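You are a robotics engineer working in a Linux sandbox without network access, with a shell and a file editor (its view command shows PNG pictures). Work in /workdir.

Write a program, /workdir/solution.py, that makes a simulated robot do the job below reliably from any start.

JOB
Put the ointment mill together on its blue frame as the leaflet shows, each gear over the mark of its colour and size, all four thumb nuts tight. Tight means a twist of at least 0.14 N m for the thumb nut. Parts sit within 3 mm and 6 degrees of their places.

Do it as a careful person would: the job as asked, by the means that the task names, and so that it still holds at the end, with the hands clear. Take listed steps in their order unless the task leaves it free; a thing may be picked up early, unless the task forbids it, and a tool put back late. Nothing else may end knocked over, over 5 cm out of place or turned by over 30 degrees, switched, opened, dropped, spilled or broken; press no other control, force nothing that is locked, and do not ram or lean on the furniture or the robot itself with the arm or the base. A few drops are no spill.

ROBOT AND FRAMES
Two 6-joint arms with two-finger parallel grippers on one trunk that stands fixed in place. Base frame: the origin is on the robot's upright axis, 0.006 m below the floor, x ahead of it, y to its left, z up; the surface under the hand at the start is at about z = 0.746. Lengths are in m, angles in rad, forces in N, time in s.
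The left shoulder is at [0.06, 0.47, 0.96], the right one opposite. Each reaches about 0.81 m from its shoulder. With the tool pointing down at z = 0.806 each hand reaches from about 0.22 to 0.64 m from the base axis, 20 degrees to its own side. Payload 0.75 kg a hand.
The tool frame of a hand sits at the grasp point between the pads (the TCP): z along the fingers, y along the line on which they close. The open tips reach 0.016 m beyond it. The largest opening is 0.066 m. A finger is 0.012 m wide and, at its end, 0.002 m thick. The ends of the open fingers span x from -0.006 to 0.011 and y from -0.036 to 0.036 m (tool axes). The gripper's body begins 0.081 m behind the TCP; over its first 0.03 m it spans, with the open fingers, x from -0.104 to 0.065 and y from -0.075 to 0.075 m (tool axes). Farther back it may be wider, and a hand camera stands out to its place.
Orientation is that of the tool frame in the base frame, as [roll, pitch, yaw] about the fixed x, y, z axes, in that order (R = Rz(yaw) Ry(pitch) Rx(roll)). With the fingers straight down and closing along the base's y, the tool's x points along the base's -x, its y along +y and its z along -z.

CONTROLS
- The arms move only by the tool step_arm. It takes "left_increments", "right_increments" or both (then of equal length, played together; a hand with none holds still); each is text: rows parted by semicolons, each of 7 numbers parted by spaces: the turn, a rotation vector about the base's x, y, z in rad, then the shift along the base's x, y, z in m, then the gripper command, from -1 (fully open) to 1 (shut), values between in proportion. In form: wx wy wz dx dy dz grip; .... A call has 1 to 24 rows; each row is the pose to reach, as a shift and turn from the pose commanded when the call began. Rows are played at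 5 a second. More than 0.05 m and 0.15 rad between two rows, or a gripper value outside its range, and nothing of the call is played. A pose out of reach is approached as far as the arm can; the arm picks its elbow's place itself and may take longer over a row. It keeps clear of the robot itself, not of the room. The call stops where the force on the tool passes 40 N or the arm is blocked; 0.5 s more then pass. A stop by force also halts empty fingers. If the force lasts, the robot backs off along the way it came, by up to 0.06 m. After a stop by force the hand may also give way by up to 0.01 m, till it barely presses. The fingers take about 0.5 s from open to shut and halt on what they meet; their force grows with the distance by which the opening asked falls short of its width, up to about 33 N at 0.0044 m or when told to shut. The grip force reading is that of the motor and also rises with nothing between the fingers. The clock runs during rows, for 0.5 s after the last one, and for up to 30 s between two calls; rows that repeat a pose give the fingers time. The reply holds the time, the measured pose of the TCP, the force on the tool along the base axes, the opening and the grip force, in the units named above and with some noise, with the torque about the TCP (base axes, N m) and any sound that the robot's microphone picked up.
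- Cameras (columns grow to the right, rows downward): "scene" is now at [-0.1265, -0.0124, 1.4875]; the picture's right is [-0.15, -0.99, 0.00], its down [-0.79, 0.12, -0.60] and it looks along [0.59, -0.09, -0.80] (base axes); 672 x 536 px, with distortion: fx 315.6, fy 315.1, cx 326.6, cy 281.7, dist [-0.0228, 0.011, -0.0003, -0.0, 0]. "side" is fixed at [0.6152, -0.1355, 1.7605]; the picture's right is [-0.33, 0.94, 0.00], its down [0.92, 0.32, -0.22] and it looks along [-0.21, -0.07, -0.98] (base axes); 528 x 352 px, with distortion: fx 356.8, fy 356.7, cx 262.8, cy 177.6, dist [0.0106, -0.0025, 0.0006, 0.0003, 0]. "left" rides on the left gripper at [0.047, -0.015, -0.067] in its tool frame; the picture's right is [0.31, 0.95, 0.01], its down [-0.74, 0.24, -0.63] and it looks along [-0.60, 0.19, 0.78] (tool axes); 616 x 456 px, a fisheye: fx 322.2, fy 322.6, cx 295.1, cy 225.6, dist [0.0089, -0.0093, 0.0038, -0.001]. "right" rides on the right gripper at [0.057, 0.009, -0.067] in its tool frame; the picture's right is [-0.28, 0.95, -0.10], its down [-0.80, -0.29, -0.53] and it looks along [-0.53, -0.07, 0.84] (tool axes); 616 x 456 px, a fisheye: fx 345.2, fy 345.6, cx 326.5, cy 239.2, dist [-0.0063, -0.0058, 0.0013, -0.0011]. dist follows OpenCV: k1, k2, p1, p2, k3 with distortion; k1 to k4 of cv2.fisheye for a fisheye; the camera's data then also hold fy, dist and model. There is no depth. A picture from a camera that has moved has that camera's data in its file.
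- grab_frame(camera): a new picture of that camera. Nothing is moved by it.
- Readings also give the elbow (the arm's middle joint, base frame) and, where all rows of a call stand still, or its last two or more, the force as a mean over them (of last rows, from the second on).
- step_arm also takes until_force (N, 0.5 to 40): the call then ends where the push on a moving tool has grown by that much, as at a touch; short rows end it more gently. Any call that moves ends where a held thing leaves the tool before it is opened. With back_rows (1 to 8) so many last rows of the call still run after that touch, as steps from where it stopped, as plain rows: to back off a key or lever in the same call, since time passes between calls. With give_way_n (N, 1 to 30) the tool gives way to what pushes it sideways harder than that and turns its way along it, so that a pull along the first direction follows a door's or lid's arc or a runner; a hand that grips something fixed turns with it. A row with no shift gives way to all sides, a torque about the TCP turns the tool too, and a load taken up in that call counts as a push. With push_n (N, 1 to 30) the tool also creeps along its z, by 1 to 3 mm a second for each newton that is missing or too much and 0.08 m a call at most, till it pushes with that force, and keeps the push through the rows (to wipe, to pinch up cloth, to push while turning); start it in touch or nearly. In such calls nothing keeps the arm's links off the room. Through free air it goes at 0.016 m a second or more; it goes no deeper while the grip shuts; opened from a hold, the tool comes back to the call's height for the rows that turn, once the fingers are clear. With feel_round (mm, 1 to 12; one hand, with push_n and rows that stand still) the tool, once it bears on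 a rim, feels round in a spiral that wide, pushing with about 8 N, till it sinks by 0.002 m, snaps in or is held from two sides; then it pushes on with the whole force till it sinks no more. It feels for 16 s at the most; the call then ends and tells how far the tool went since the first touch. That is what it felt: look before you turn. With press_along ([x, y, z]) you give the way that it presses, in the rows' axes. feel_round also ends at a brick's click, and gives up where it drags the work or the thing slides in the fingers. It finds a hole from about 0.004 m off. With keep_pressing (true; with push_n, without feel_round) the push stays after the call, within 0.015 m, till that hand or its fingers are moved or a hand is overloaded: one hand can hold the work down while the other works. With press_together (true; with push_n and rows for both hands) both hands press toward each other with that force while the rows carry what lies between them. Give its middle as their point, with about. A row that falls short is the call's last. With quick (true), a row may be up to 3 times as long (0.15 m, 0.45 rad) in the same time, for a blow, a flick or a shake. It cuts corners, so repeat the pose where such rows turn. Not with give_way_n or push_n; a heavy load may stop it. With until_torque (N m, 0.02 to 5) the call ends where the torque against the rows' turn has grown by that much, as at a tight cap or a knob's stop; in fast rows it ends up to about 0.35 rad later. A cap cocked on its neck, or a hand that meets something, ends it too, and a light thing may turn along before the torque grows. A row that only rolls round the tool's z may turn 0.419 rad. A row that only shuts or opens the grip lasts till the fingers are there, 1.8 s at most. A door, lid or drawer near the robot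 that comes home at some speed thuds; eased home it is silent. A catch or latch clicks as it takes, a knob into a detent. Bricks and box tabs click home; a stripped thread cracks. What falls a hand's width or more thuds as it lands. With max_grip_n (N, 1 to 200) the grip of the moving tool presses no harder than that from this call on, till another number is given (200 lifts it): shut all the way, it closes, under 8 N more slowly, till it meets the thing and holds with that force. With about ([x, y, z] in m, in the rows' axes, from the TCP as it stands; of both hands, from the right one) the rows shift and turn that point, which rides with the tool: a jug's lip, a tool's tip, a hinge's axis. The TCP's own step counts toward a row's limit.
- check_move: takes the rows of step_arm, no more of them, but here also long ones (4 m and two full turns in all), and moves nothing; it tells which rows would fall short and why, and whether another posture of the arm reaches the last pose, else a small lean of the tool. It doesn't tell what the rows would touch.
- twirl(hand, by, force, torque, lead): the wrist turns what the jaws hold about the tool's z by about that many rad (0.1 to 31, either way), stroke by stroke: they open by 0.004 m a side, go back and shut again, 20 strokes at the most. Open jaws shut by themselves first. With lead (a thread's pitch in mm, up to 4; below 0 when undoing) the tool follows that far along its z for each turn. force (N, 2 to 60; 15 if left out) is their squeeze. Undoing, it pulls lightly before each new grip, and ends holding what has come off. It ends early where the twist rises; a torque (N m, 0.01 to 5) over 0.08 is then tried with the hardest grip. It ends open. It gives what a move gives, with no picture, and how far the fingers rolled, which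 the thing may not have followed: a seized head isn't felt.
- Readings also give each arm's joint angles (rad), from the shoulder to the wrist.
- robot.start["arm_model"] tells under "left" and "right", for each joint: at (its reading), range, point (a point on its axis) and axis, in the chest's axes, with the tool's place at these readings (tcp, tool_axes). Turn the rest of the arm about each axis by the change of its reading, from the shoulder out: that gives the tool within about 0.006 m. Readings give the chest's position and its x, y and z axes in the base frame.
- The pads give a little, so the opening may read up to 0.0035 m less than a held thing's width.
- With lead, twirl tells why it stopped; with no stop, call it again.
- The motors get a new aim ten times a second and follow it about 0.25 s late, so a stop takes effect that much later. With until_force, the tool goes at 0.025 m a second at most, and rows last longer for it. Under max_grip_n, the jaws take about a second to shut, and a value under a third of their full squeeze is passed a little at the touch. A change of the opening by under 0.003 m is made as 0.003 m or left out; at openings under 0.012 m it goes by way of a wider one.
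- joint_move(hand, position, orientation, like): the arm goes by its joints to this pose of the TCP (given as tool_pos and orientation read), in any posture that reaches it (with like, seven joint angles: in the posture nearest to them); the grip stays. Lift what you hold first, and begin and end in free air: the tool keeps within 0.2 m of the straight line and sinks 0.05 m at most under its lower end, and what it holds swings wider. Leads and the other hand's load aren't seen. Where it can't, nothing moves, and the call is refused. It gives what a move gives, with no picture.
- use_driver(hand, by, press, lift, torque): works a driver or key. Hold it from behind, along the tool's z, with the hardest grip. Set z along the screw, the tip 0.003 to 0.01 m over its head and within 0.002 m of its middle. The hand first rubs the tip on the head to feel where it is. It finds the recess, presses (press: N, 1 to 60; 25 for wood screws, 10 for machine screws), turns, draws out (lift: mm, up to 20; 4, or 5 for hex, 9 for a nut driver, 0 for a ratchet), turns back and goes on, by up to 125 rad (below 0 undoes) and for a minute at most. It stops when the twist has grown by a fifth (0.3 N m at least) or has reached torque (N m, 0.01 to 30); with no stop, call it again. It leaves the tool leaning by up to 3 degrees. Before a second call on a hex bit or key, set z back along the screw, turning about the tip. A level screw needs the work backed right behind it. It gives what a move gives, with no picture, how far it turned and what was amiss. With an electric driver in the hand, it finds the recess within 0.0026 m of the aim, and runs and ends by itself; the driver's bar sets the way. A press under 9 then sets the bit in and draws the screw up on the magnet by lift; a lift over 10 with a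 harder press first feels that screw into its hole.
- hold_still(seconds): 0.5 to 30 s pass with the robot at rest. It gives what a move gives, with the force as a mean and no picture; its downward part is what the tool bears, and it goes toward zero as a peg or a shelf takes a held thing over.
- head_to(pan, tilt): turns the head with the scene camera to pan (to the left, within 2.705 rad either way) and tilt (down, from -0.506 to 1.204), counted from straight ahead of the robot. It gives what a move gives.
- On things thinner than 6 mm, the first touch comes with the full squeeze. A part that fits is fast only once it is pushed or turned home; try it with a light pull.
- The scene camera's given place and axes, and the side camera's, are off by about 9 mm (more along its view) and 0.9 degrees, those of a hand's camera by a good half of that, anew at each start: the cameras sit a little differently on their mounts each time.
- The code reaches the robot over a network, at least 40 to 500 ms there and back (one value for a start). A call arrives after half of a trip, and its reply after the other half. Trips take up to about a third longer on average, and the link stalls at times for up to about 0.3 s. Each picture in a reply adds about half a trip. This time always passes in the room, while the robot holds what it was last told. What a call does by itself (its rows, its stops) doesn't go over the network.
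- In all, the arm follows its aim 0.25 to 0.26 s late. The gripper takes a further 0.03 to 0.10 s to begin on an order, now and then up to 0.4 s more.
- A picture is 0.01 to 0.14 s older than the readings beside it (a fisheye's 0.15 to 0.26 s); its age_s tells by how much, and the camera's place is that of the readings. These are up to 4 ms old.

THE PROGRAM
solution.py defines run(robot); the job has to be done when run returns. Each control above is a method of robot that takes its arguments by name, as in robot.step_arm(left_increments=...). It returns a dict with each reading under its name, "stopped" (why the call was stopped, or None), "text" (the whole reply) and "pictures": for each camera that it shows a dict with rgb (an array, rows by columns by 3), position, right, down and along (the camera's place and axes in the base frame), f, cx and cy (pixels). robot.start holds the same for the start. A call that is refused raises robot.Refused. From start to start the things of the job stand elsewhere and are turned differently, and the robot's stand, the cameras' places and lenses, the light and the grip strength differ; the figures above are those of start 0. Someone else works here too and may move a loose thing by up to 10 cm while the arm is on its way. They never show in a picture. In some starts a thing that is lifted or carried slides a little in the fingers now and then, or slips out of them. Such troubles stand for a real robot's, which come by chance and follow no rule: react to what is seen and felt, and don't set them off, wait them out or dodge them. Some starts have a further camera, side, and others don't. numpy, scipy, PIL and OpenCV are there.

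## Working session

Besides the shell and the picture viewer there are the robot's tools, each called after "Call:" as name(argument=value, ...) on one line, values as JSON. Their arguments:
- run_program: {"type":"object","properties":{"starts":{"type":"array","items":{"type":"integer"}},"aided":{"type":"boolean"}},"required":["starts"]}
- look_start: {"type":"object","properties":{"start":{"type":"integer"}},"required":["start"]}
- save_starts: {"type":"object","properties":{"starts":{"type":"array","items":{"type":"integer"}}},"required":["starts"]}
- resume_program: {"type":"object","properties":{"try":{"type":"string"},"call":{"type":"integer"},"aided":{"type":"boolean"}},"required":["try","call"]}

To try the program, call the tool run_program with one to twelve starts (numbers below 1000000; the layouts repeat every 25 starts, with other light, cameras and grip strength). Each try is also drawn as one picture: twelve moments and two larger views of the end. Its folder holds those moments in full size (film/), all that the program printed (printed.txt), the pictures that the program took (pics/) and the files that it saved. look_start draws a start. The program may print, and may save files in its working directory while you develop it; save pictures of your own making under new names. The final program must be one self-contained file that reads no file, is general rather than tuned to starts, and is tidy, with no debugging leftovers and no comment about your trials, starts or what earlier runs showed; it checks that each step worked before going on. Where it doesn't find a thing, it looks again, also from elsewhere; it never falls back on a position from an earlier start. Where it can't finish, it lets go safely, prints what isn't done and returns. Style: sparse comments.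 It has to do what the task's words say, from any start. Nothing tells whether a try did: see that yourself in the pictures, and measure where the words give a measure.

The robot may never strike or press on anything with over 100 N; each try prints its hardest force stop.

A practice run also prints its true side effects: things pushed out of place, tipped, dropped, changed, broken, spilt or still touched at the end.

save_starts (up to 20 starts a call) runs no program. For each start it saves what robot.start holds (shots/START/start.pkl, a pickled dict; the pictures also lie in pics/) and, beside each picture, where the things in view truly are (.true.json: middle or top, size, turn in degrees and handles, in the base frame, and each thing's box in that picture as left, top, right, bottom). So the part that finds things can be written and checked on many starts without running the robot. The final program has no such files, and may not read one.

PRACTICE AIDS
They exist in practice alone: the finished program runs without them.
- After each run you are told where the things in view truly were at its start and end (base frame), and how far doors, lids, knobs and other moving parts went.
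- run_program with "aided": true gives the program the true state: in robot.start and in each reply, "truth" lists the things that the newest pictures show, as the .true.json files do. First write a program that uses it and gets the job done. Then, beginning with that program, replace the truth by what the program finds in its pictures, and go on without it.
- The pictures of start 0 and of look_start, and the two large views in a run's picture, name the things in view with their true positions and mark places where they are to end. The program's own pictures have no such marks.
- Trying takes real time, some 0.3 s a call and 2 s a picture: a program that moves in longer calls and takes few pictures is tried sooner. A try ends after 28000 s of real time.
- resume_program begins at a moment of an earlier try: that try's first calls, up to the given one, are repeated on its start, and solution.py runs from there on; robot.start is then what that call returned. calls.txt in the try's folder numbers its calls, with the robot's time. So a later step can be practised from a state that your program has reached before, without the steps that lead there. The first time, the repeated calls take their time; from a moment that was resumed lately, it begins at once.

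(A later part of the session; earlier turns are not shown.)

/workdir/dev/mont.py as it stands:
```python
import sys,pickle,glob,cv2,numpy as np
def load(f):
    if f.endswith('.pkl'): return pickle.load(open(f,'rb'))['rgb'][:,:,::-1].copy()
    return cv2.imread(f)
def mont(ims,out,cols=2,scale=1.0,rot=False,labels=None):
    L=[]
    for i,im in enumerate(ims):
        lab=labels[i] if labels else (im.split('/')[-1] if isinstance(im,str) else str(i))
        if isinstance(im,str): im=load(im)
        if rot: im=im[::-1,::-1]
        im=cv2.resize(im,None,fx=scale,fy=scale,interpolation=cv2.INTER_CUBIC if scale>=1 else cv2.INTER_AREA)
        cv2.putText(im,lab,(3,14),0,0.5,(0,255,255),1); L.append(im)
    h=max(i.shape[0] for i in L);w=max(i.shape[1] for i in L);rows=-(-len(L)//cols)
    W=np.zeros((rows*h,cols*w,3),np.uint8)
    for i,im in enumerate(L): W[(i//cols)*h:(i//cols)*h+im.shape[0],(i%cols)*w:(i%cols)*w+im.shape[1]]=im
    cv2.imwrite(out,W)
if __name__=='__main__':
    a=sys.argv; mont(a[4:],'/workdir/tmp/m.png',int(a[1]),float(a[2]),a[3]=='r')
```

```bash
cd /workdir && grep -v "=best_carry" runs/045_start284/log.txt | tail -70 | cut -c1-210
```

```text
 340   527    =find drive roller [517.1 104.2 781.9]@-98
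 340   527    slow find 97.93
 340   527 install drive roller (0,31,82,0)
 340   527  search_table drive roller
 340   527  misfit drive roller 104.35 [-266.7   83.6  -35.8    1.1   -2.     1. ]
 340   527  =relay drive roller None
 340   527  TROUBLE install the drive roller is out of reach
 340   527 recover the drive roller is out of reach
 340   527  let_go left
 340   527  let_go right
 340   527  regain drive roller
 340   527   search_table drive roller
 341   561    =travel left [426.6 171.8 993. ]@-30 [-1.9  2.7  2.7  0.8  0.8 -0. ]
 344   566    =travel left [348.6  41.9 950.5]@-67 [-1.6  3.2  3.1  1.1  1.   0.1]
 348   574    =travel left [503.8 266.3 964.1]@7 [-1.2 -0.4 -5.4  0.7  1.8 -0.2]
 350   576    =track feed roller 0.82 ['0.83/613'] moved [-0.2 -0.3  0.5 -0.1  0.1 -0. ] 
 350   576    =track outlet roller 0.78 ['0.78/675'] moved [-0.2 -0.1  0.4 -0.  -0.  -0.1] 
 350   576     =track drive roller 0.77 ['0.78/612', 'p0.75'] moved [-0.2 -0.3  7.8 -2.1 -0.6  0.8] 
 350   576     =track drive roller 0.00 ['0.18/557', 'p0.07'] moved [-0. -0.  0.  0.  0.  0.] 
 350   576     =track drive roller 0.00 ['0.19/765', 'p0.10'] moved [-0. -0.  0.  0. -0. -0.] 
 350   576     =track drive roller 0.00 ['0.34/503', 'p0.10'] moved [-0. -0.  0.  0.  0.  0.] 
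 350   576     =track drive roller 0.00 ['0.30/523', 'p0.26'] moved [-0. -0.  0.  0.  0. -0.] 
 350   576     =track drive roller 0.77 ['0.78/617', 'p0.75'] moved [-0.3 -0.1 -3.6 -2.1 -0.7  0.8] 
 350   576     =track drive roller 0.77 ['0.64/597', 'p0.72', '0.63/587', 'p0.62', '0.68/559', 'p0.73', '0.65/486', 'p0.76', '0.65/530', 'p0.76', '0.64/567', 'p0.70', '0.59/581', 'p0.67', '0.57/602', 'p0.67', '
 350   576     =track drive roller 0.77 ['0.65/487', 'p0.78', '0.65/507', 'p0.76', '0.66/563', 'p0.77', '0.60/582', 'p0.71', '0.57/598', 'p0.67', '0.78/614', 'p0.75', '0.64/597', 'p0.70', '0.63/587', 'p0.62', '
 350   576     =track drive roller 0.77 ['0.63/580', 'p0.74', '0.58/579', 'p0.67', '0.60/607', 'p0.73', '0.77/618', 'p0.75', '0.64/597', 'p0.70', '0.65/598', 'p0.64', '0.68/552', 'p0.69', '0.63/491', 'p0.74', '
 350   576     =track drive roller 0.77 ['0.61/615', 'p0.73', '0.78/618', 'p0.75', '0.64/587', 'p0.70', '0.67/564', 'p0.69', '0.67/537', 'p0.63', '0.64/490', 'p0.76', '0.66/555', 'p0.77', '0.64/570', 'p0.70', '
 350   576     =track drive roller 0.77 ['0.66/547', 'p0.76', '0.64/580', 'p0.70', '0.57/571', 'p0.63', '0.60/607', 'p0.73', '0.78/617', 'p0.75', '0.63/599', 'p0.70', '0.66/554', 'p0.66', '0.68/550', 'p0.69', '
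 350   576     =track drive roller 0.77 ['0.57/583', 'p0.63', '0.78/612', 'p0.75', '0.78/618', 'p0.75', '0.62/574', 'p0.60', '0.67/569', 'p0.71', '0.64/524', 'p0.70', '0.65/485', 'p0.76', '0.66/565', 'p0.76', '
 350   576     =track drive roller 0.77 ['0.69/558', 'p0.72', '0.65/486', 'p0.78', '0.64/525', 'p0.76', '0.65/563', 'p0.73', '0.58/582', 'p0.67', '0.58/587', 'p0.63', '0.78/615', 'p0.75', '0.63/598', 'p0.70', '
 350   576     =track drive roller 0.77 ['0.62/584', 'p0.62', '0.69/562', 'p0.69', '0.65/500', 'p0.75', '0.64/509', 'p0.75', '0.66/565', 'p0.77', '0.62/575', 'p0.71', '0.58/580', 'p0.63', '0.78/616', 'p0.75', '
 350   576     =track drive roller 0.77 ['0.78/615', 'p0.75'] moved [-0.2 -0.2  8.2 -2.1 -0.7  0.8] 
 350   576     =track drive roller 0.77 ['0.64/578', 'p0.70', '0.56/572', 'p0.70', '0.61/617', 'p0.73', '0.78/619', 'p0.77', '0.63/600', 'p0.72', '0.67/563', 'p0.71', '0.68/547', 'p0.69', '0.63/488', 'p0.76', '
 350   576     =track drive roller 0.77 ['0.61/623', 'p0.73', '0.78/617', 'p0.77', '0.63/599', 'p0.70', '0.67/562', 'p0.66', '0.66/527', 'p0.65', '0.63/489', 'p0.76', '0.66/560', 'p0.76', '0.64/577', 'p0.70', '
 350   576     =track drive roller 0.77 ['0.63/600', 'p0.70', '0.63/585', 'p0.63', '0.68/561', 'p0.69', '0.65/486', 'p0.76', '0.64/520', 'p0.76', '0.66/563', 'p0.73', '0.59/581', 'p0.68', '0.59/596', 'p0.73', '
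 350   576     =track drive roller 0.77 ['0.68/553', 'p0.69', '0.64/491', 'p0.76', '0.66/542', 'p0.77', '0.66/559', 'p0.73', '0.58/582', 'p0.67', '0.57/587', 'p0.63', '0.78/618', 'p0.75', '0.64/599', 'p0.72', '
 350   576     =track drive roller 0.77 ['0.66/557', 'p0.76', '0.64/588', 'p0.70', '0.44/578', 'p0.45', '0.60/613', 'p0.73', '0.78/619', 'p0.75', '0.63/600', 'p0.70', '0.67/556', 'p0.66', '0.68/555', 'p0.69', '
 350   576     =track drive roller 0.77 ['0.62/573', 'p0.62', '0.68/557', 'p0.69', '0.64/495', 'p0.75', '0.65/495', 'p0.76', '0.66/560', 'p0.73', '0.59/577', 'p0.71', '0.58/581', 'p0.63', '0.78/614', 'p0.75', '
 350   576     =track drive roller 0.77 ['0.65/486', 'p0.76', '0.65/532', 'p0.73', '0.66/557', 'p0.73', '0.59/582', 'p0.71', '0.59/597', 'p0.68', '0.78/618', 'p0.75', '0.63/601', 'p0.72', '0.65/587', 'p0.64', '
 350   576     =track drive roller 0.77 ['0.58/571', 'p0.63', '0.78/614', 'p0.75', '0.78/618', 'p0.77', '0.63/569', 'p0.60', '0.67/564', 'p0.66', '0.65/499', 'p0.78', '0.66/479', 'p0.73', '0.66/564', 'p0.76', '
 350   576     =track drive roller 0.00 ['0.38/577', 'p0.08', '0.34/589', 'p0.29', '0.37/630', 'p0.40', '0.40/624', 'p0.27', '0.38/648', 'p0.25', '0.40/660', 'p0.19', '0.41/612', 'p0.20', '0.43/536', 'p0.17', '
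 350   576     =track drive roller 0.33 ['0.37/597', 'p0.21', '0.41/607', 'p0.36', '0.37/613', 'p0.20', '0.38/538', 'p0.38', '0.36/488', 'p0.26', '0.37/556', 'p0.09', '0.37/602', 'p0.26', '0.39/628', 'p0.34', '
 350   576     =track drive roller 0.00 ['0.22/606', 'p0.07', '0.20/629', 'p0.07', '0.16/495', 'p0.08', '0.22/616', 'p0.05', '0.26/663', 'p0.07', '0.27/543', 'p0.07', '0.25/519', 'p0.07', '0.21/574', 'p0.08', '
 350   576     =track drive roller 0.00 ['0.39/653', 'p0.30'] moved [-0. -0.  0. -0. -0. -0.] 
 350   576     =track drive roller 0.63 ['0.36/625', 'p0.40', '0.36/616', 'p0.40', '0.42/605', 'p0.31', '0.39/625', 'p0.33', '0.42/535', 'p0.47', '0.63/490', 'p0.74', '0.44/584', 'p0.22', '0.64/581', 'p0.70', '
 350   576     =track drive roller 0.00 ['0.25/569', 'p0.15', '0.23/604', 'p0.10', '0.22/600', 'p0.13', '0.25/442', 'p0.17', '0.22/520', 'p0.14', '0.22/537', 'p0.12', '0.23/526', 'p0.13', '0.23/577', 'p0.14', '
 350   576     =track drive roller 0.77 ['0.78/616', 'p0.75'] moved [ 0.2 -0.   0.3 -0.  -0.1 -0. ] 
 350   576     =track drive roller 0.77 ['0.64/571', 'p0.70', '0.58/580', 'p0.67', '0.60/603', 'p0.70', '0.78/617', 'p0.75', '0.64/593', 'p0.70', '0.65/595', 'p0.64', '0.68/558', 'p0.69', '0.65/486', 'p0.76', '
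 350   576     =track drive roller 0.77 ['0.78/615', 'p0.77'] moved [-3.6  2.7  5.8  4.8 -1.8  4.4] 
 350   576     =track drive roller 0.00 ['0.38/578', 'p0.08', '0.37/597', 'p0.15', '0.36/626', 'p0.29', '0.40/631', 'p0.27', '0.37/636', 'p0.15', '0.40/657', 'p0.19', '0.42/592', 'p0.22', '0.42/530', 'p0.24', '
 350   576     =track drive roller 0.00 ['0.22/616', 'p0.07', '0.20/630', 'p0.07', '0.18/648', 'p0.06', '0.23/626', 'p0.05', '0.26/663', 'p0.07', '0.26/549', 'p0.07', '0.26/522', 'p0.07', '0.21/579', 'p0.07', '
 350   576     =track drive roller 0.00 ['0.40/641', 'p0.27'] moved [-0. -0.  0. -0. -0. -0.] 
 350   576     =track drive roller 0.00 ['0.24/559', 'p0.20', '0.22/594', 'p0.11', '0.21/595', 'p0.13', '0.24/446', 'p0.17', '0.24/510', 'p0.15', '0.22/526', 'p0.13', '0.24/523', 'p0.14', '0.23/576', 'p0.13', '
 350   576     =track drive roller 0.77 ['0.78/614', 'p0.75'] moved [ 0.2 -0.   0.2 -0.   0.   0. ] 
 350   576     =track drive roller 0.00 ['0.38/596', 'p0.21', '0.38/621', 'p0.19', '0.35/623', 'p0.25', '0.37/627', 'p0.25', '0.38/638', 'p0.17', '0.40/664', 'p0.19', '0.37/581', 'p0.18', '0.40/527', 'p0.14', '
 350   576     =track drive roller 0.00 ['0.21/626', 'p0.08', '0.20/631', 'p0.07', '0.18/651', 'p0.06', '0.23/619', 'p0.05', '0.26/662', 'p0.06', '0.25/570', 'p0.07', '0.25/507', 'p0.07', '0.21/581', 'p0.07', '
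 350   576     =track drive roller 0.00 ['0.36/648', 'p0.20'] moved [-0. -0.  0. -0. -0. -0.] 
 350   576     =track drive roller 0.00 ['0.25/560', 'p0.20', '0.22/586', 'p0.13', '0.22/582', 'p0.13', '0.24/446', 'p0.17', '0.24/505', 'p0.14', '0.21/538', 'p0.13', '0.24/523', 'p0.14', '0.24/573', 'p0.13', '
 350   576    =find drive roller [516.7 104.  782.2]@-98
 350   576    slow find 94.04
 350   576 install drive roller (0,31,82,0)
 350   576  search_table drive roller
 350   576  misfit drive roller 104.20 [-266.4   83.2  -35.5    0.9   -2.     1. ]
 350   576  =relay drive roller None
 350   576  TROUBLE install the drive roller is out of reach
 350   576 recover the drive roller is out of reach
 350   576  let_go left
 350   576  let_go right
 350   576  regain drive roller
 350   576   search_table drive roller
```

```bash
cd /workdir && cp tmp/final_045.py solution.py && grep -v "=best_carry\|=track drive" runs/045_start284/log.txt | awk '$1>=270 && $1<=340' | cut -c1-200 | sed 's/  */ /g' | tail -62; ls runs/045_start284/ov | tail -12; ls runs/045_start284/st | tail -8
```

```text
 273 430 =settle False 4 [-0.3 -1.5 3.3 0.4 0.8 -0.5] b [ 1 -26 -13 -1 0 -2] q3 0.22
 275 432 =settle True 2 [ 1. -0.4 1. 0.9 0.8 0.1] b [ 2 -25 -11 -3 0 2] q3 0.22
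 276 433 =set_grip left 0.00 2.90
 276 433 reach_for frame <right c1.0 lean32 drop0>
 277 434 =travel right [ 416.3 -230.9 894.5]@-103 [-1.4 -0.4 -2.9 -0.5 1.2 0.1]
 279 435 =track frame 0.78 ['0.78/624', 'p1.00'] moved [ 0.3 0.2 -0.1 0. 0. -0. ] 
 280 437 =settle True 1 [ 0.7 0.4 0.5 -0.8 1.7 0.3] b [ -1 -13 -5 0 3 2] q3 1.80
 282 438 =track frame 0.77 ['0.78/550', 'p1.00'] moved [-0.3 0.3 -0. 0. -0. 0.1] 
 284 440 =settle True 2 [ 0.6 0.3 1.9 0.3 -0.1 -0.2] b [ 0 -13 -5 -1 0 2] q3 1.84
 285 441 =settle False 1 [-1. -0.4 -0.7 -0.3 1. 0.1] b [ 0 -13 -5 2 -1 -1] q3 1.84
 286 442 =settle True 1 [ 0.3 0.4 -0. -0.3 0.8 0.2] b [ -1 -13 -6 2 0 -2] q3 1.84
 286 442 =settle True 0 [ 0.3 0.4 -0. -0.3 0.8 0.2] b [ -1 -13 -6 2 0 -2] q3 1.84
 287 443 =set_grip right 0.00 3.10
 294 458 !! step_arm stopped in row 5 (left hand): the force on the tool passed its limit at 40 N (the readings are from after the stop); the commanded pose is now the measured one
 300 466 =set_grip left 31.38 31.20
 302 469 =set_grip right 31.38 31.70
 306 472 =follow_mill True ['0.80/1214'] [ 0.2 -3.4 0.1 0. -0. -0.3] [ 0.1 -3.6 0.7 0. -0. -0.2] 
 306 472 install drive roller (0,31,82,0)
 306 472 search_table drive roller
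 306 472 misfit drive roller 105.24 [-257.7 111.9 -42.5 -0.3 0. 1.4]
 306 472 =relay drive roller None
 306 472 pick drive roller <left c2.6 lean40 drop0>
 306 472 reach_for drive roller <left c2.6 lean40 drop0>
 308 481 =travel left [547.5 117.2 831.7]@82 [-1. 2.5 9.7 0.2 0.4 0. ]
 314 486 =settle True 4 [-1. -0.9 -0.2 -0.2 -0.3 0.1] b [ 1 -20 -7 -6 -2 3] q3 0.85
 317 489 =settle True 1 [ 0.2 -0.2 0.1 -0.1 -0.8 0.2] b [ 1 -20 -6 -6 -2 2] q3 0.85
 318 490 =settle False 1 [ 0.1 0.6 -0.3 0.2 -0.8 0.2] b [ 1 -20 -6 -8 -2 2] q3 0.85
 320 492 =settle True 2 [-0.7 -0.4 -0.9 -0.4 -0.6 0.2] b [ 2 -21 -7 -8 -2 5] q3 0.85
 320 492 =settle True 0 [-0.7 -0.4 -0.9 -0.4 -0.6 0.2] b [ 2 -21 -7 -8 -2 5] q3 0.85
 321 493 =set_grip left 0.00 32.90
 324 495 fit_in drive roller (0,31,82,0)
 326 501 =travel right [ 330. -450. 1060.]@0 [ 0.6 -0.1 0.1 0.1 1.3 -0. ]
 327 504 !! step_arm stopped in row 9 (left hand): the held thing left the tool; the commanded pose is now the measured one
 327 504 TROUBLE travel the drive roller is not where it was
 327 504 recover the drive roller is not where it was
 327 504 let_go left
 328 505 =set_grip left 41.58 41.80
 329 507 let_go right
 329 507 regain drive roller
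 329 507 search_table drive roller
 331 512 =travel left [424.4 171.7 993. ]@-30 [ 0.6 1.1 -5.8 1.3 1.7 -0. ]
 334 518 =travel left [346.4 41.9 950.5]@-67 [-1.3 3.8 3. 0.9 0.6 0.1]
 338 526 =travel left [501.6 266.2 964.1]@7 [-0.5 0.4 -5. 0.7 1.8 0. ]
 340 527 =track feed roller 0.82 ['0.82/647'] moved [ 0.3 -0.6 0.2 -0. -0.2 -0.3] 
 340 527 =track outlet roller 0.77 ['0.78/671'] moved [-2.6 -0.2 -0.1 -0.2 -0.5 0.1] 
 340 527 =find drive roller [517.1 104.2 781.9]@-98
 340 527 slow find 97.93
 340 527 install drive roller (0,31,82,0)
 340 527 search_table drive roller
 340 527 misfit drive roller 104.35 [-266.7 83.6 -35.8 1.1 -2. 1. ]
 340 527 =relay drive roller None
 340 527 TROUBLE install the drive roller is out of reach
 340 527 recover the drive roller is out of reach
 340 527 let_go left
 340 527 let_go right
 340 527 regain drive roller
 340 527 search_table drive roller
0282_right.jpg
0305_left.jpg
0306_right.jpg
0310_left.jpg
0316_left.jpg
0324_left.jpg
0333_left.jpg
0336_left.jpg
0340_left.jpg
0343_left.jpg
0346_left.jpg
0350_left.jpg
0340_best_carry.pkl
0340_find.pkl
0340_relay.pkl
0340_track.pkl
0350_best_carry.pkl
0350_find.pkl
0350_relay.pkl
0350_track.pkl
```

```bash
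cd /workdir && cat src/i_plan.py
```

```text
# ---------------------------------------------------------------- planning

Carry = namedtuple("Carry", "cost arm grasp target drop")
BERTH, STAND_BERTH, LEVEL = 0.02, 0.008, 0.015
EASY_REACH, NEAR_REACH, EASY_BEND, FAIR_BEND, HARD = 0.615, 0.5, 0.95, 0.5, 2.4
ALL_YAWS = np.arange(21) * 16 / 21 * np.pi


def hand_solids(T, opening):
    return [Solid(FINGERS[side], T @ pose(EY * side * opening / 2)) for side in (-1, 1)] + [Solid(PALM, T)]


def arm_solids(arm, q, opening):
    return hand_solids(arm.pose_at(q), opening) + [Solid(LINK, links(arm.shoulder, q)[3])]


def outlook(arm, target, distance, azimuth, slant, roll):
    """The pose of the hand at which its camera has the target just beside the fingertips."""
    R = rot(-EZ * arm.side * azimuth * DEG) @ rot(-EY * slant * DEG)
    eye = target + distance * R[:, 2]
    R = R @ rot(EZ * roll * DEG) @ rot(EY * 18 * DEG) @ DOWN
    return pose(eye - R @ arm.mount.value[:3, 3], R)


def thinned(items, count):
    return items[::(len(items) - 1) // count + 1] if items else []


def stations(a, b):
    return np.linspace(a, b, int(abs(b - a) @ (0.5, 0.4, 0.2, 0.2, 0.2, 0.1) / 0.025) + 2)


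class Planner:
    """Chooses holds and ways that the arms can reach and that touch nothing."""

    def __init__(self, world, arms):
        self.world, self.arms, self.stand, self.failures = world, arms, Solid(STAND, np.eye(4)), []

    def hold(self, grasp):
        return pose(grasp.point * self.world.size - grasp.back, grasp.R)

    def opening(self, grasp, play=None):
        return min(WIDEST, grasp.width * self.world.size + (grasp.play if play is None else play))

    def free_space(self, solids, obstacles, enough):
        """The clearance from the obstacles, the robot's stand and the leaflet that leans back behind the work."""
        corners = np.vstack([solid.world(solid.shape.corners) for solid in solids])
        rear = (self.world.rear + 0.35 * (corners[:, 2] - self.world.height) - corners[:, 0]).min()
        return min(rear, clearance(solids, obstacles + [self.stand], enough))

    def grip_space(self, arm, T, opening, obstacles):
        solids = arm_solids(arm, arm.solve(T), opening)
        above = min(solid.bottom + slack * MM for solid, slack in zip(solids, (2, 2, -4, -4))) - self.world.height
        if above < 0:
            return above
        return min(above, self.free_space(solids[:2], obstacles, 4 * MM),
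                   self.free_space(solids[2:], obstacles, 8 * MM) - 4 * MM,
                   clearance(solids, [self.stand], STAND_BERTH + 4 * MM) - STAND_BERTH)

    def strain(self, arm, T):
        """A cost for working at a pose; infinite where it, or the air above it, is out of reach."""
        if norm(T[:3, 3] - WRIST * T[:3, 2] - arm.shoulder) > UPPER_ARM + FOREARM + 0.01:
            return np.inf
        q = arm.solve(T)
        if arm.room(q) < 0.03 or (q[2] < 0.45 and arm.room(arm.solve(shifted(T, EZ * 0.04))) < 0.01):
            return np.inf
        tight = np.maximum(0, [(0.8 - q[2]) / 0.25, (0.5 - q[4]) / 0.25, (q[1] - 1.25) / 0.12])
        failed = sum(np.exp(-norm(gap(T, F) / np.repeat([0.1, 0.4], 3)) ** 2) for by, F in self.failures if by is arm)
        return tight @ tight + 0.2 * q[3] ** 2 + 0.03 * q[5] ** 2 + 1.5 * (1 + T[2, 2]) + 1.5 * failed

    def carries(self, part, start, targets, arms, holds):
        """All reachable ways to take the part from `start` to one of the targets, the easiest first."""
        turns, found, known = part.kind.symmetries, [], {}
        for arm, grasp in itertools.product(arms, holds):
            hold = self.hold(grasp)
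            cost = grasp.cost + self.strain(arm, start @ hold)
            for (i, target), turn in itertools.product(enumerate(targets), turns if np.isfinite(cost) else ()):
                key = (arm.name, i, *np.rint(turn @ hold * 999.9).flat)
                if key not in known:
                    known[key] = self.strain(arm, target @ turn @ hold)
                if np.isfinite(known[key]):
                    found.append(Carry(cost + known[key], arm, grasp, target @ turn, 0.0))
        return sorted(found, key=lambda carry: carry.cost)

    def best_carry(self, part, targets, arms=None, holds=None):
        start, obstacles, best, known = part.T, self.world.solids(part), None, {}

        def space(arm, T, opening, own=None):
            key = (arm.name, opening, *np.rint(T * 999.9).flat)
            if key not in known:
                known[key] = self.grip_space(arm, T, opening, obstacles)
                if own is not None and clearance(hand_solids(T, opening), [own], MM) < 0.6 * MM:
                    known[key] = -1.0
            return known[key]

        for carry in self.carries(part, start, targets, arms or self.arms, part.kind.grasps if holds is None else holds):
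            if best and carry.cost >= best.cost:
                break
            hold = self.hold(carry.grasp)
            taking = space(carry.arm, start @ hold, self.opening(carry.grasp), part.solid(start))
            # The rollers nearly touch, so the fingers may have to let one slide the last bit down its slots.
            for drop in np.arange(0, 15 if part.kind in ROLLERS else 1, 2) * MM if taking > 0.5 * MM else ():
                leaving = space(carry.arm, shifted(carry.target, EZ * drop) @ hold, self.opening(carry.grasp, 3 * MM))
                leaving += 2 * MM * (part.kind in ROLLERS)
                cost = carry.cost + drop / (5 * MM) + sum(max(0, 4 - s / MM) ** 2 / 4 for s in (taking, leaving))
                if leaving > 0.5 * MM and (not best or cost < best.cost):
                    best = carry._replace(cost=cost, drop=drop)
        return best

    @staticmethod
    def swept(arm, q):
        solids = arm_solids(arm, q, max(arm.grip, arm.opening))
        return solids + [arm.load.solid(arm.pose_at(q) @ arm.load.offset.value)] if arm.load else solids

    def in_air(self, solids, obstacles):
        lowest = min(solid.bottom for solid in solids)
        return lowest > self.world.height + BERTH and self.free_space(solids, obstacles, BERTH) >= BERTH

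    def ascent(self, arm, T, obstacles):
        """Postures at each level above a pose. A stretched arm draws in as it rises, where it has room to."""
        way = [arm.solve(T)]
        for level in range(1, 21):
            above = shifted(arm.pose_at(way[-1]), EZ * LEVEL)
            way.append(arm.solve(above))
            if level > 1 and way[-1][2] < EASY_BEND:
                drawn = arm.solve(above, min(EASY_BEND, way[-2][2] + 0.05))
                if self.free_space(self.swept(arm, drawn), obstacles, 0.01) >= 0.01:
                    way[-1] = drawn
        return way

    def route(self, arm, goal):
        """Postures that lead up, over whatever stands between, and down to just above the goal."""
        obstacles, ends = self.world.solids(arm.load), (arm.hand.T, goal)
        up, down = (self.ascent(arm, T, obstacles) for T in ends)
        for height in min(T[2, 3] for T in ends) + np.arange(20) * LEVEL:
            i, j = (int(np.ceil(max(0, height - T[2, 3]) / LEVEL)) for T in ends)
            if all(self.in_air(self.swept(arm, q), obstacles) for q in stations(up[i], down[j])):
                break
        way = [(arm.pose_at(q), q[2]) for q in up[i:0:-2][::-1] + down[j:j + 1] + down[j:0:-2] + down[:1] * 2]
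        return [arm.solve(shifted(T, EZ * arm.sag(T)), np.clip(bend, LOWEST[2], EASY_BEND)) for T, bend in way]

    def meets(self, arm, route, obstacles, berth):
        return any(clearance(self.swept(arm, q), obstacles, berth) < berth
                   for a, b in zip(route, route[1:]) for q in stations(a, b)[:0:-2])

    def crosses(self, arm, route, berth=0.04):
        """Whether a route meets the other arm, or ends between that and its parking place."""
        other = arm.other
        return (self.meets(arm, route, self.swept(other, other.q), berth)
                or self.meets(other, [other.q, other.solve(other.parking)], self.swept(arm, route[-1]), berth))

    def outlooks(self, arm, target, distances, slants, rolls=(0,)):
        """Poses in free air and in easy reach from which the hand's camera faces the target."""
        obstacles = self.world.solids()
        for angles in itertools.product(distances, range(-30, 136, 15), slants, rolls):
            T = outlook(arm, target, *angles)
            q = arm.solve(T)
            if (arm.room(q) > 0.2 and abs(q[3]) < 1.4
                    and self.in_air(arm_solids(arm, arm.solve(shifted(T, -EZ * 0.01)), WIDEST), obstacles)):
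                yield T

    def tour(self, arm, target, count):
        """Outlooks on the target from high up, in postures as unlike as can be."""
        poses = [T for T in self.outlooks(arm, target, (0.27, 0.35), (15, 30, 42, 54), (-50, 0, 50))
                 if T[2, 3] > self.world.height + 0.185 and T[0, 3] < max(target[0], 0.35)]
        if not poses:
            return []
        postures = np.array([arm.solve(T) for T in poses])
        chosen = [np.argmin(norm(postures - np.median(postures, 0)))]
        while len(chosen) < min(count, len(poses)):
            chosen.append(np.argmax(norm(postures[:, None] - postures[chosen]).min(1)))
        for i in range(1, len(chosen)):
            chosen[i:] = sorted(chosen[i:], key=lambda k: norm(postures[k] - postures[chosen[i - 1]]))
        return [poses[i] for i in chosen]

    def vantage(self, arm, part, poses):
        """Where this hand best watches a part that the other hand takes through these poses."""
        fixed = self.world.solids(part) + [body.solid() for body in arm.other.bodies() + [arm.rig.stand]]
        subjects = [part.solid(T) for T in poses]
        target, options = np.mean([solid.middle for solid in subjects], 0), []
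        for T in self.outlooks(arm, target, (0.17, 0.21, 0.26, 0.32), (35, 50, 65), (-40, 0, 40)):
            view = arm.view.moved(T @ arm.mount.value)
            apart = norm(np.cross(unit(target - view.eye), unit(target - (arm.other.hand.T @ arm.other.mount.value)[:3, 3])))
            options.append(((0.5 + apart) / np.sqrt(norm(target - view.eye)) - 0.1 * norm(arm.solve(T) - arm.q), T, view))
        best, best_pose = 0.0, None
        for worth, T, view in sorted(options, key=lambda option: -option[0]):
            if worth > best and not self.crosses(arm, [arm.solve(arm.parking), arm.solve(T)], 0.06):
                hiding = fixed + hand_solids(T, WIDEST)[:2]
                worth *= np.mean([view.sees(view.edges(s, framed=False)[0][::3], hiding).mean() for s in subjects]) ** 0.7
                if worth > best:
                    best, best_pose = worth, T
        return best_pose

    def free_spots(self, part, attitude, yaws, keep_out=()):
        """Poses on the bare table, or for a roller in the cradle, that are clear of all else and of `keep_out`."""
        world = self.world
        if part.kind in ROLLERS:
            solids = [part.solid(T @ pose(R=attitude)) for slot in world.slots for T in (slot.T, slot.T @ FLIP)]
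            return [s.T for s in solids if clearance([s], world.solids(part, world.cradle), 2 * MM) >= 2 * MM]
        obstacles, rest = world.solids(part) + list(keep_out), world.rest(part.kind, attitude)
        places = itertools.product(np.arange(0.22, 0.56, 0.02), np.arange(*world.sides, 0.02))
        solids = [part.solid(flat_pose(x, y, 0, yaw) @ rest) for (x, y), yaw in zip(places, itertools.cycle(yaws))]
        return [s.T for s in solids if self.free_space([s], obstacles, 0.028) >= 0.028 and world.is_bare(s)]

    def takes(self, part):
        """The holds by which the part can be had as it lies."""
        return [grasp for grasp in part.holds if self.best_carry(part, [part.T], holds=[grasp])]

    def ferry(self, part, keep_out, arms=None, holds=None):
        """A carry that sets the part down nearby, upright if it can, well clear of the last of the solids in `keep_out`."""
        def cost(T):
            near = norm(gap(T, part.T) * (1, 1, 0, 0, 0, 0.05))
            return near - 3 * part.solid(T).clearance(keep_out[-1], 0.07) + 3 * max(0, T[0, 3] - 0.48)

        yaw = yaw_of(part.T)
        ways = [(np.eye(3), [yaw], np.inf), (np.eye(3), ALL_YAWS, np.inf)]
        if part.toppled:
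            holds = holds or self.takes(part)
            ways = [(np.eye(3), ALL_YAWS, 2 * HARD), (rot(-EZ * yaw) @ part.T[:3, :3], [yaw], np.inf)]
        for attitude, yaws, limit in ways:
            for T in thinned(sorted(self.free_spots(part, attitude, yaws, keep_out), key=cost)[:120], 60):
                carry = self.best_carry(part, [T], arms, holds)
                if carry and carry.cost < limit:
                    return carry
        return None

    def relay(self, part, target, limit):
        """A carry that sets the part down, as upright as can be, where it can be taken anew on its way to the target."""
        takes, stops, options = self.takes(part), [], []
        for attitude in part.kind.attitudes:
            if options or not takes or tilt_of(attitude) > tilt_of(part.T) + 20 * DEG:
                break
            goals, enough = stops[:] or [target], len(stops) + 10
            rights_itself = tilt_of(attitude) < 46 * DEG
            for T in thinned(self.free_spots(part, attitude, ALL_YAWS), 70):
                first = self.best_carry(part, [T], holds=takes)
                with part.supposed(T @ pose(R=attitude.T) if rights_itself else T):
                    second = (first or len(stops) < enough) and self.best_carry(part, goals, holds=part.holds)
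                if second and second.cost < limit:
                    stops += [T] * (len(stops) < enough)
                    if first and first.cost < limit:
                        options.append(first._replace(cost=first.cost + second.cost))
        return min(options, key=lambda carry: carry.cost, default=None)

    def work_strain(self, frame, margin):
        """How hard the nuts and the guards are to get at with the frame at this pose, or by the margin farther off."""
        world, frame = self.world, shifted(frame, EX * margin)
        studs = [world.seat_pose(seat, frame)[:3, 3] + EZ * 0.02 for kind, seat in STEPS if kind is NUT]
        total = sum(min(self.strain(arm, pose(stud, DOWN)) for arm in self.arms) for stud in studs)
        for guard in world.loose(GUARD)[:1]:
            arm = self.arms[int(guard.T[1, 3] < 0)]
            seats = [world.seat_pose(seat, frame) for kind, seat in STEPS if kind is GUARD]
            far = shifted(min(seats, key=lambda T: arm.side * T[1, 3]), -EY * arm.side * margin)
            total += min(8, *(2 * self.strain(arm, far @ self.hold(grasp)) for grasp in GUARD.grasps))
        return total

    def blockers(self, body, track):
        """What is in the way of a body that slides along a track, and the cost of clearing it."""
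        start, swept = body.solid(), [body.solid(T) for T in track]
        found = [other for other in self.world.bodies if body not in (other, other.parent)
                 and clearance([other.solid()], swept, 0.02) < min(0.02, other.solid().clearance(start, 0.025) - 3 * MM)]
        movable = [part for part in found if part in self.world.loose(*KIT) and part.kind not in ROLLERS]
        return movable, sum(1.5 if part.kind in (NUT, POT) else 3 for part in movable) + 30 * (len(found) - len(movable))

    def frame_track(self):
        """Poses through which to slide the frame to where both hands can work on it, and what is in the way."""
        frame, options = self.world.frame, []
        for x, y, yaw in itertools.product((0.305, 0.32, 0.34), np.arange(-0.13, 0.05, 0.01), (-90, -84)):
            spot = flat_pose(x, y, frame.T[2, 3], yaw * DEG)
            cost = ((y + 0.03) / 0.04) ** 2 + (x - 0.31) / 0.025
            # The frame turns only as it travels, and lags behind the hands.
            back = gap(frame.T, spot)
            lagging = spot @ flat_pose(0, 0, 0, back[5] * np.exp(-norm(back[:2]) / 0.22))
            cost += (self.work_strain(spot, 0.016) + self.work_strain(lagging, 0.016)) / 2
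            if np.isfinite(cost) and self.free_space([frame.solid(spot)], [], 0.015) >= 0.015:
                for share in (0.5, 0.1):
                    bend = nudged(frame.T, gap(spot, frame.T) * (0.5, share, 0, 0, 0, share))
                    options.append((cost + 0.5 - share, line(frame.T, bend, 0.022) + line(bend, spot, 0.022)))
        best = (np.inf, None, None)
        for cost, track in sorted(options, key=lambda option: option[0]):
            if cost < best[0]:
                blockers, effort = self.blockers(frame, track)
                best = min(best, (cost + effort, track, blockers), key=lambda option: option[0])
        return best[1:]

    def stud_holds(self, track):
        """A hold for each hand, and as much of the track as they can follow."""
        def follows(arm, grasp):
            postures = (arm.solve(T @ self.hold(grasp)) for T in track[::-2])
            return grasp.point[0] * arm.side < 0 and all(q[4] > 0.35 and arm.room(q) > 0.03 for q in postures)

        while track:
            carries = [self.best_carry(self.world.frame, track[-1:], [arm], [g for g in FRAME.grasps if follows(arm, g)])
                       for arm in self.arms]
            if all(carries):
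                return carries, track
            track = track[:len(track) * 2 // 3]
        raise Trouble("the frame is out of reach")

    def roller_reach(self, cradle):
        """How far the farthest roller is from a shoulder with the cradle at this pose."""
        with self.world.cradle.supposed(cradle):
            return max(min(norm(roller.T[:2, 3] - arm.shoulder[:2]) for arm in self.arms)
                       for roller in self.world.cradled)

    def cradle_track(self, reach, keep_out):
        """Poses through which to draw the cradle till all its rollers are within that reach, and what is in the way."""
        cradle, options = self.world.cradle, []
        for aside in np.array([0.02, 0.04, 0, 0.06]) * np.sign(cradle.T[1, 3]):
            spots = [shifted(cradle.T, (-nearer, aside, 0)) for nearer in np.arange(abs(aside), 0.3, 0.005)]
            spot = next((T for T in spots if self.roller_reach(T) < reach), spots[-1])
            track = line(cradle.T, spot, 0.025)
            blockers, effort = self.blockers(cradle, track)
            effort += 0 if self.world.is_bare(cradle.solid(spot), -0.025) else 20
            options.append((effort - 200 * clearance([cradle.solid(spot)], keep_out, 0.025), track, blockers))
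        return min(options, key=lambda option: option[0])[1:]
```

```bash
cd /workdir && R=runs/045_start284/ov; python3 dev/mont.py 2 0.7 n $R/0324_left.jpg $R/0333_left.jpg $R/0336_left.jpg $R/0340_left.jpg; sed -n '/^def roller/,/^ROLLERS/p' src/c_models.py | head -70; grep -n "ROLLER\|CRADLE" src/c_models.py
```

```text
def roller_shape(red, green):
    s = Shape()
    s.drum((-52.2, 0, 0), (52.2, 0, 0), 18.1, "white", 1.8)
    for side, radius, paint in ((-1, red, "red"), (1, green, "green")):
        s.box((54.3 * side, 69.9 * side), (-10.9, 10.9), (-12.2, 12.2), "brass", 0.3)
        s.box((54.6 * side, 69.7 * side), (-5.9, 5.9), (12.2, 30), "brass", 0.3)
        if radius:
            s.drum((78 * side, 0, 0), (86 * side, 0, 0), radius, paint, weight=0.5)
    return s.finish()


def cradle_shape():
    s = Shape(5.0)
    s.box((-72, 72), (-90, 90), (0, 6), "brass")
    for side in (-1, 1):
        s.box((54 * side, 70 * side), (-88, 88), (6, 24), "brass")
    return s.finish(2)


def bar_shape():
    s = Shape()
    s.box((-9, 9), (-80, 80), (0, 11.9), "steel", 0.3)
    s.drum((0, 18.5, 11.9), (0, 18.5, 21), 2.6, "steel", 0.8)
    for y in BAR_HOLES:
        s.ring((0, y, 11.9), EZ, 3.2, 1.5)
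    return s.finish(2)


def guard_shape():
    s = Shape(4.0)
    s.box((7.8, 11), (-66, 66), (0, 98), "yellow", 1)
    s.box((-11, 11), (-82, 82), (98, 101), "yellow", 1)
    for end in (-1, 1):
        s.box((-11, 11), (66 * end, 82 * end), (0, 98), "yellow", 1)
    s.box((3.2, 8.8), (-21.7, 21.7), (101, 121), "yellow", 1)
    return s.finish(2)


def hopper_shape():
    s = Shape()
    corners = ((1, 1), (1, -1), (-1, -1), (-1, 1))
    for i in range(4):
        s.block([(a * (x - wall), b * (y - wall), z) for a, b in (corners[i], corners[i - 1])
                 for x, y, z in ((44, 8.1, 0), (50, 23, 42)) for wall in (0, 2.1)], "steel")
    for side in (-1, 1):
        s.box((46.2 * side, 71 * side), (-9.8, 9.8), (18.2, 21.5), "steel")
        s.ring((62 * side, 0, 21.5), EZ, 3.6)
    return s.finish(2)


def chute_shape():
    s = Shape()
    s.box((-21.9, 21.9), (-8.8, 8.8), (0, 42.5), "black", 0.5)
    ends = ((18.6, -28, 41), (48.6, 16, 61.3))
    s.block([(side * x, y, z - d) for x, y, z in ends for side in (-1, 1) for d in (0, 3.3)], "steel")
    for side in (-1, 1):
        s.block([(side * (x - w), y, z + d) for x, y, z in ends for w in (0, 2.6) for d in (0, 11.9)], "steel")
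    return s.finish()


def pot_shape():
    s = Shape()
    s.drum((0, 0, 0), (0, 0, 32.1), 25, "steel")
    s.ring((0, 0, 32.1), EZ, 22.2)
    return s.finish(99)


def nut_shape():
    s = Shape(2.0)
    s.drum((0, 0, 5), (0, 0, 16.2), 13, "black", 2.2)
249:ROLLERS = (DRIVE, FEED, OUTLET)
250:CRADLE, CRADLE_HEIGHT = cradle_shape(), 36 * MM
```

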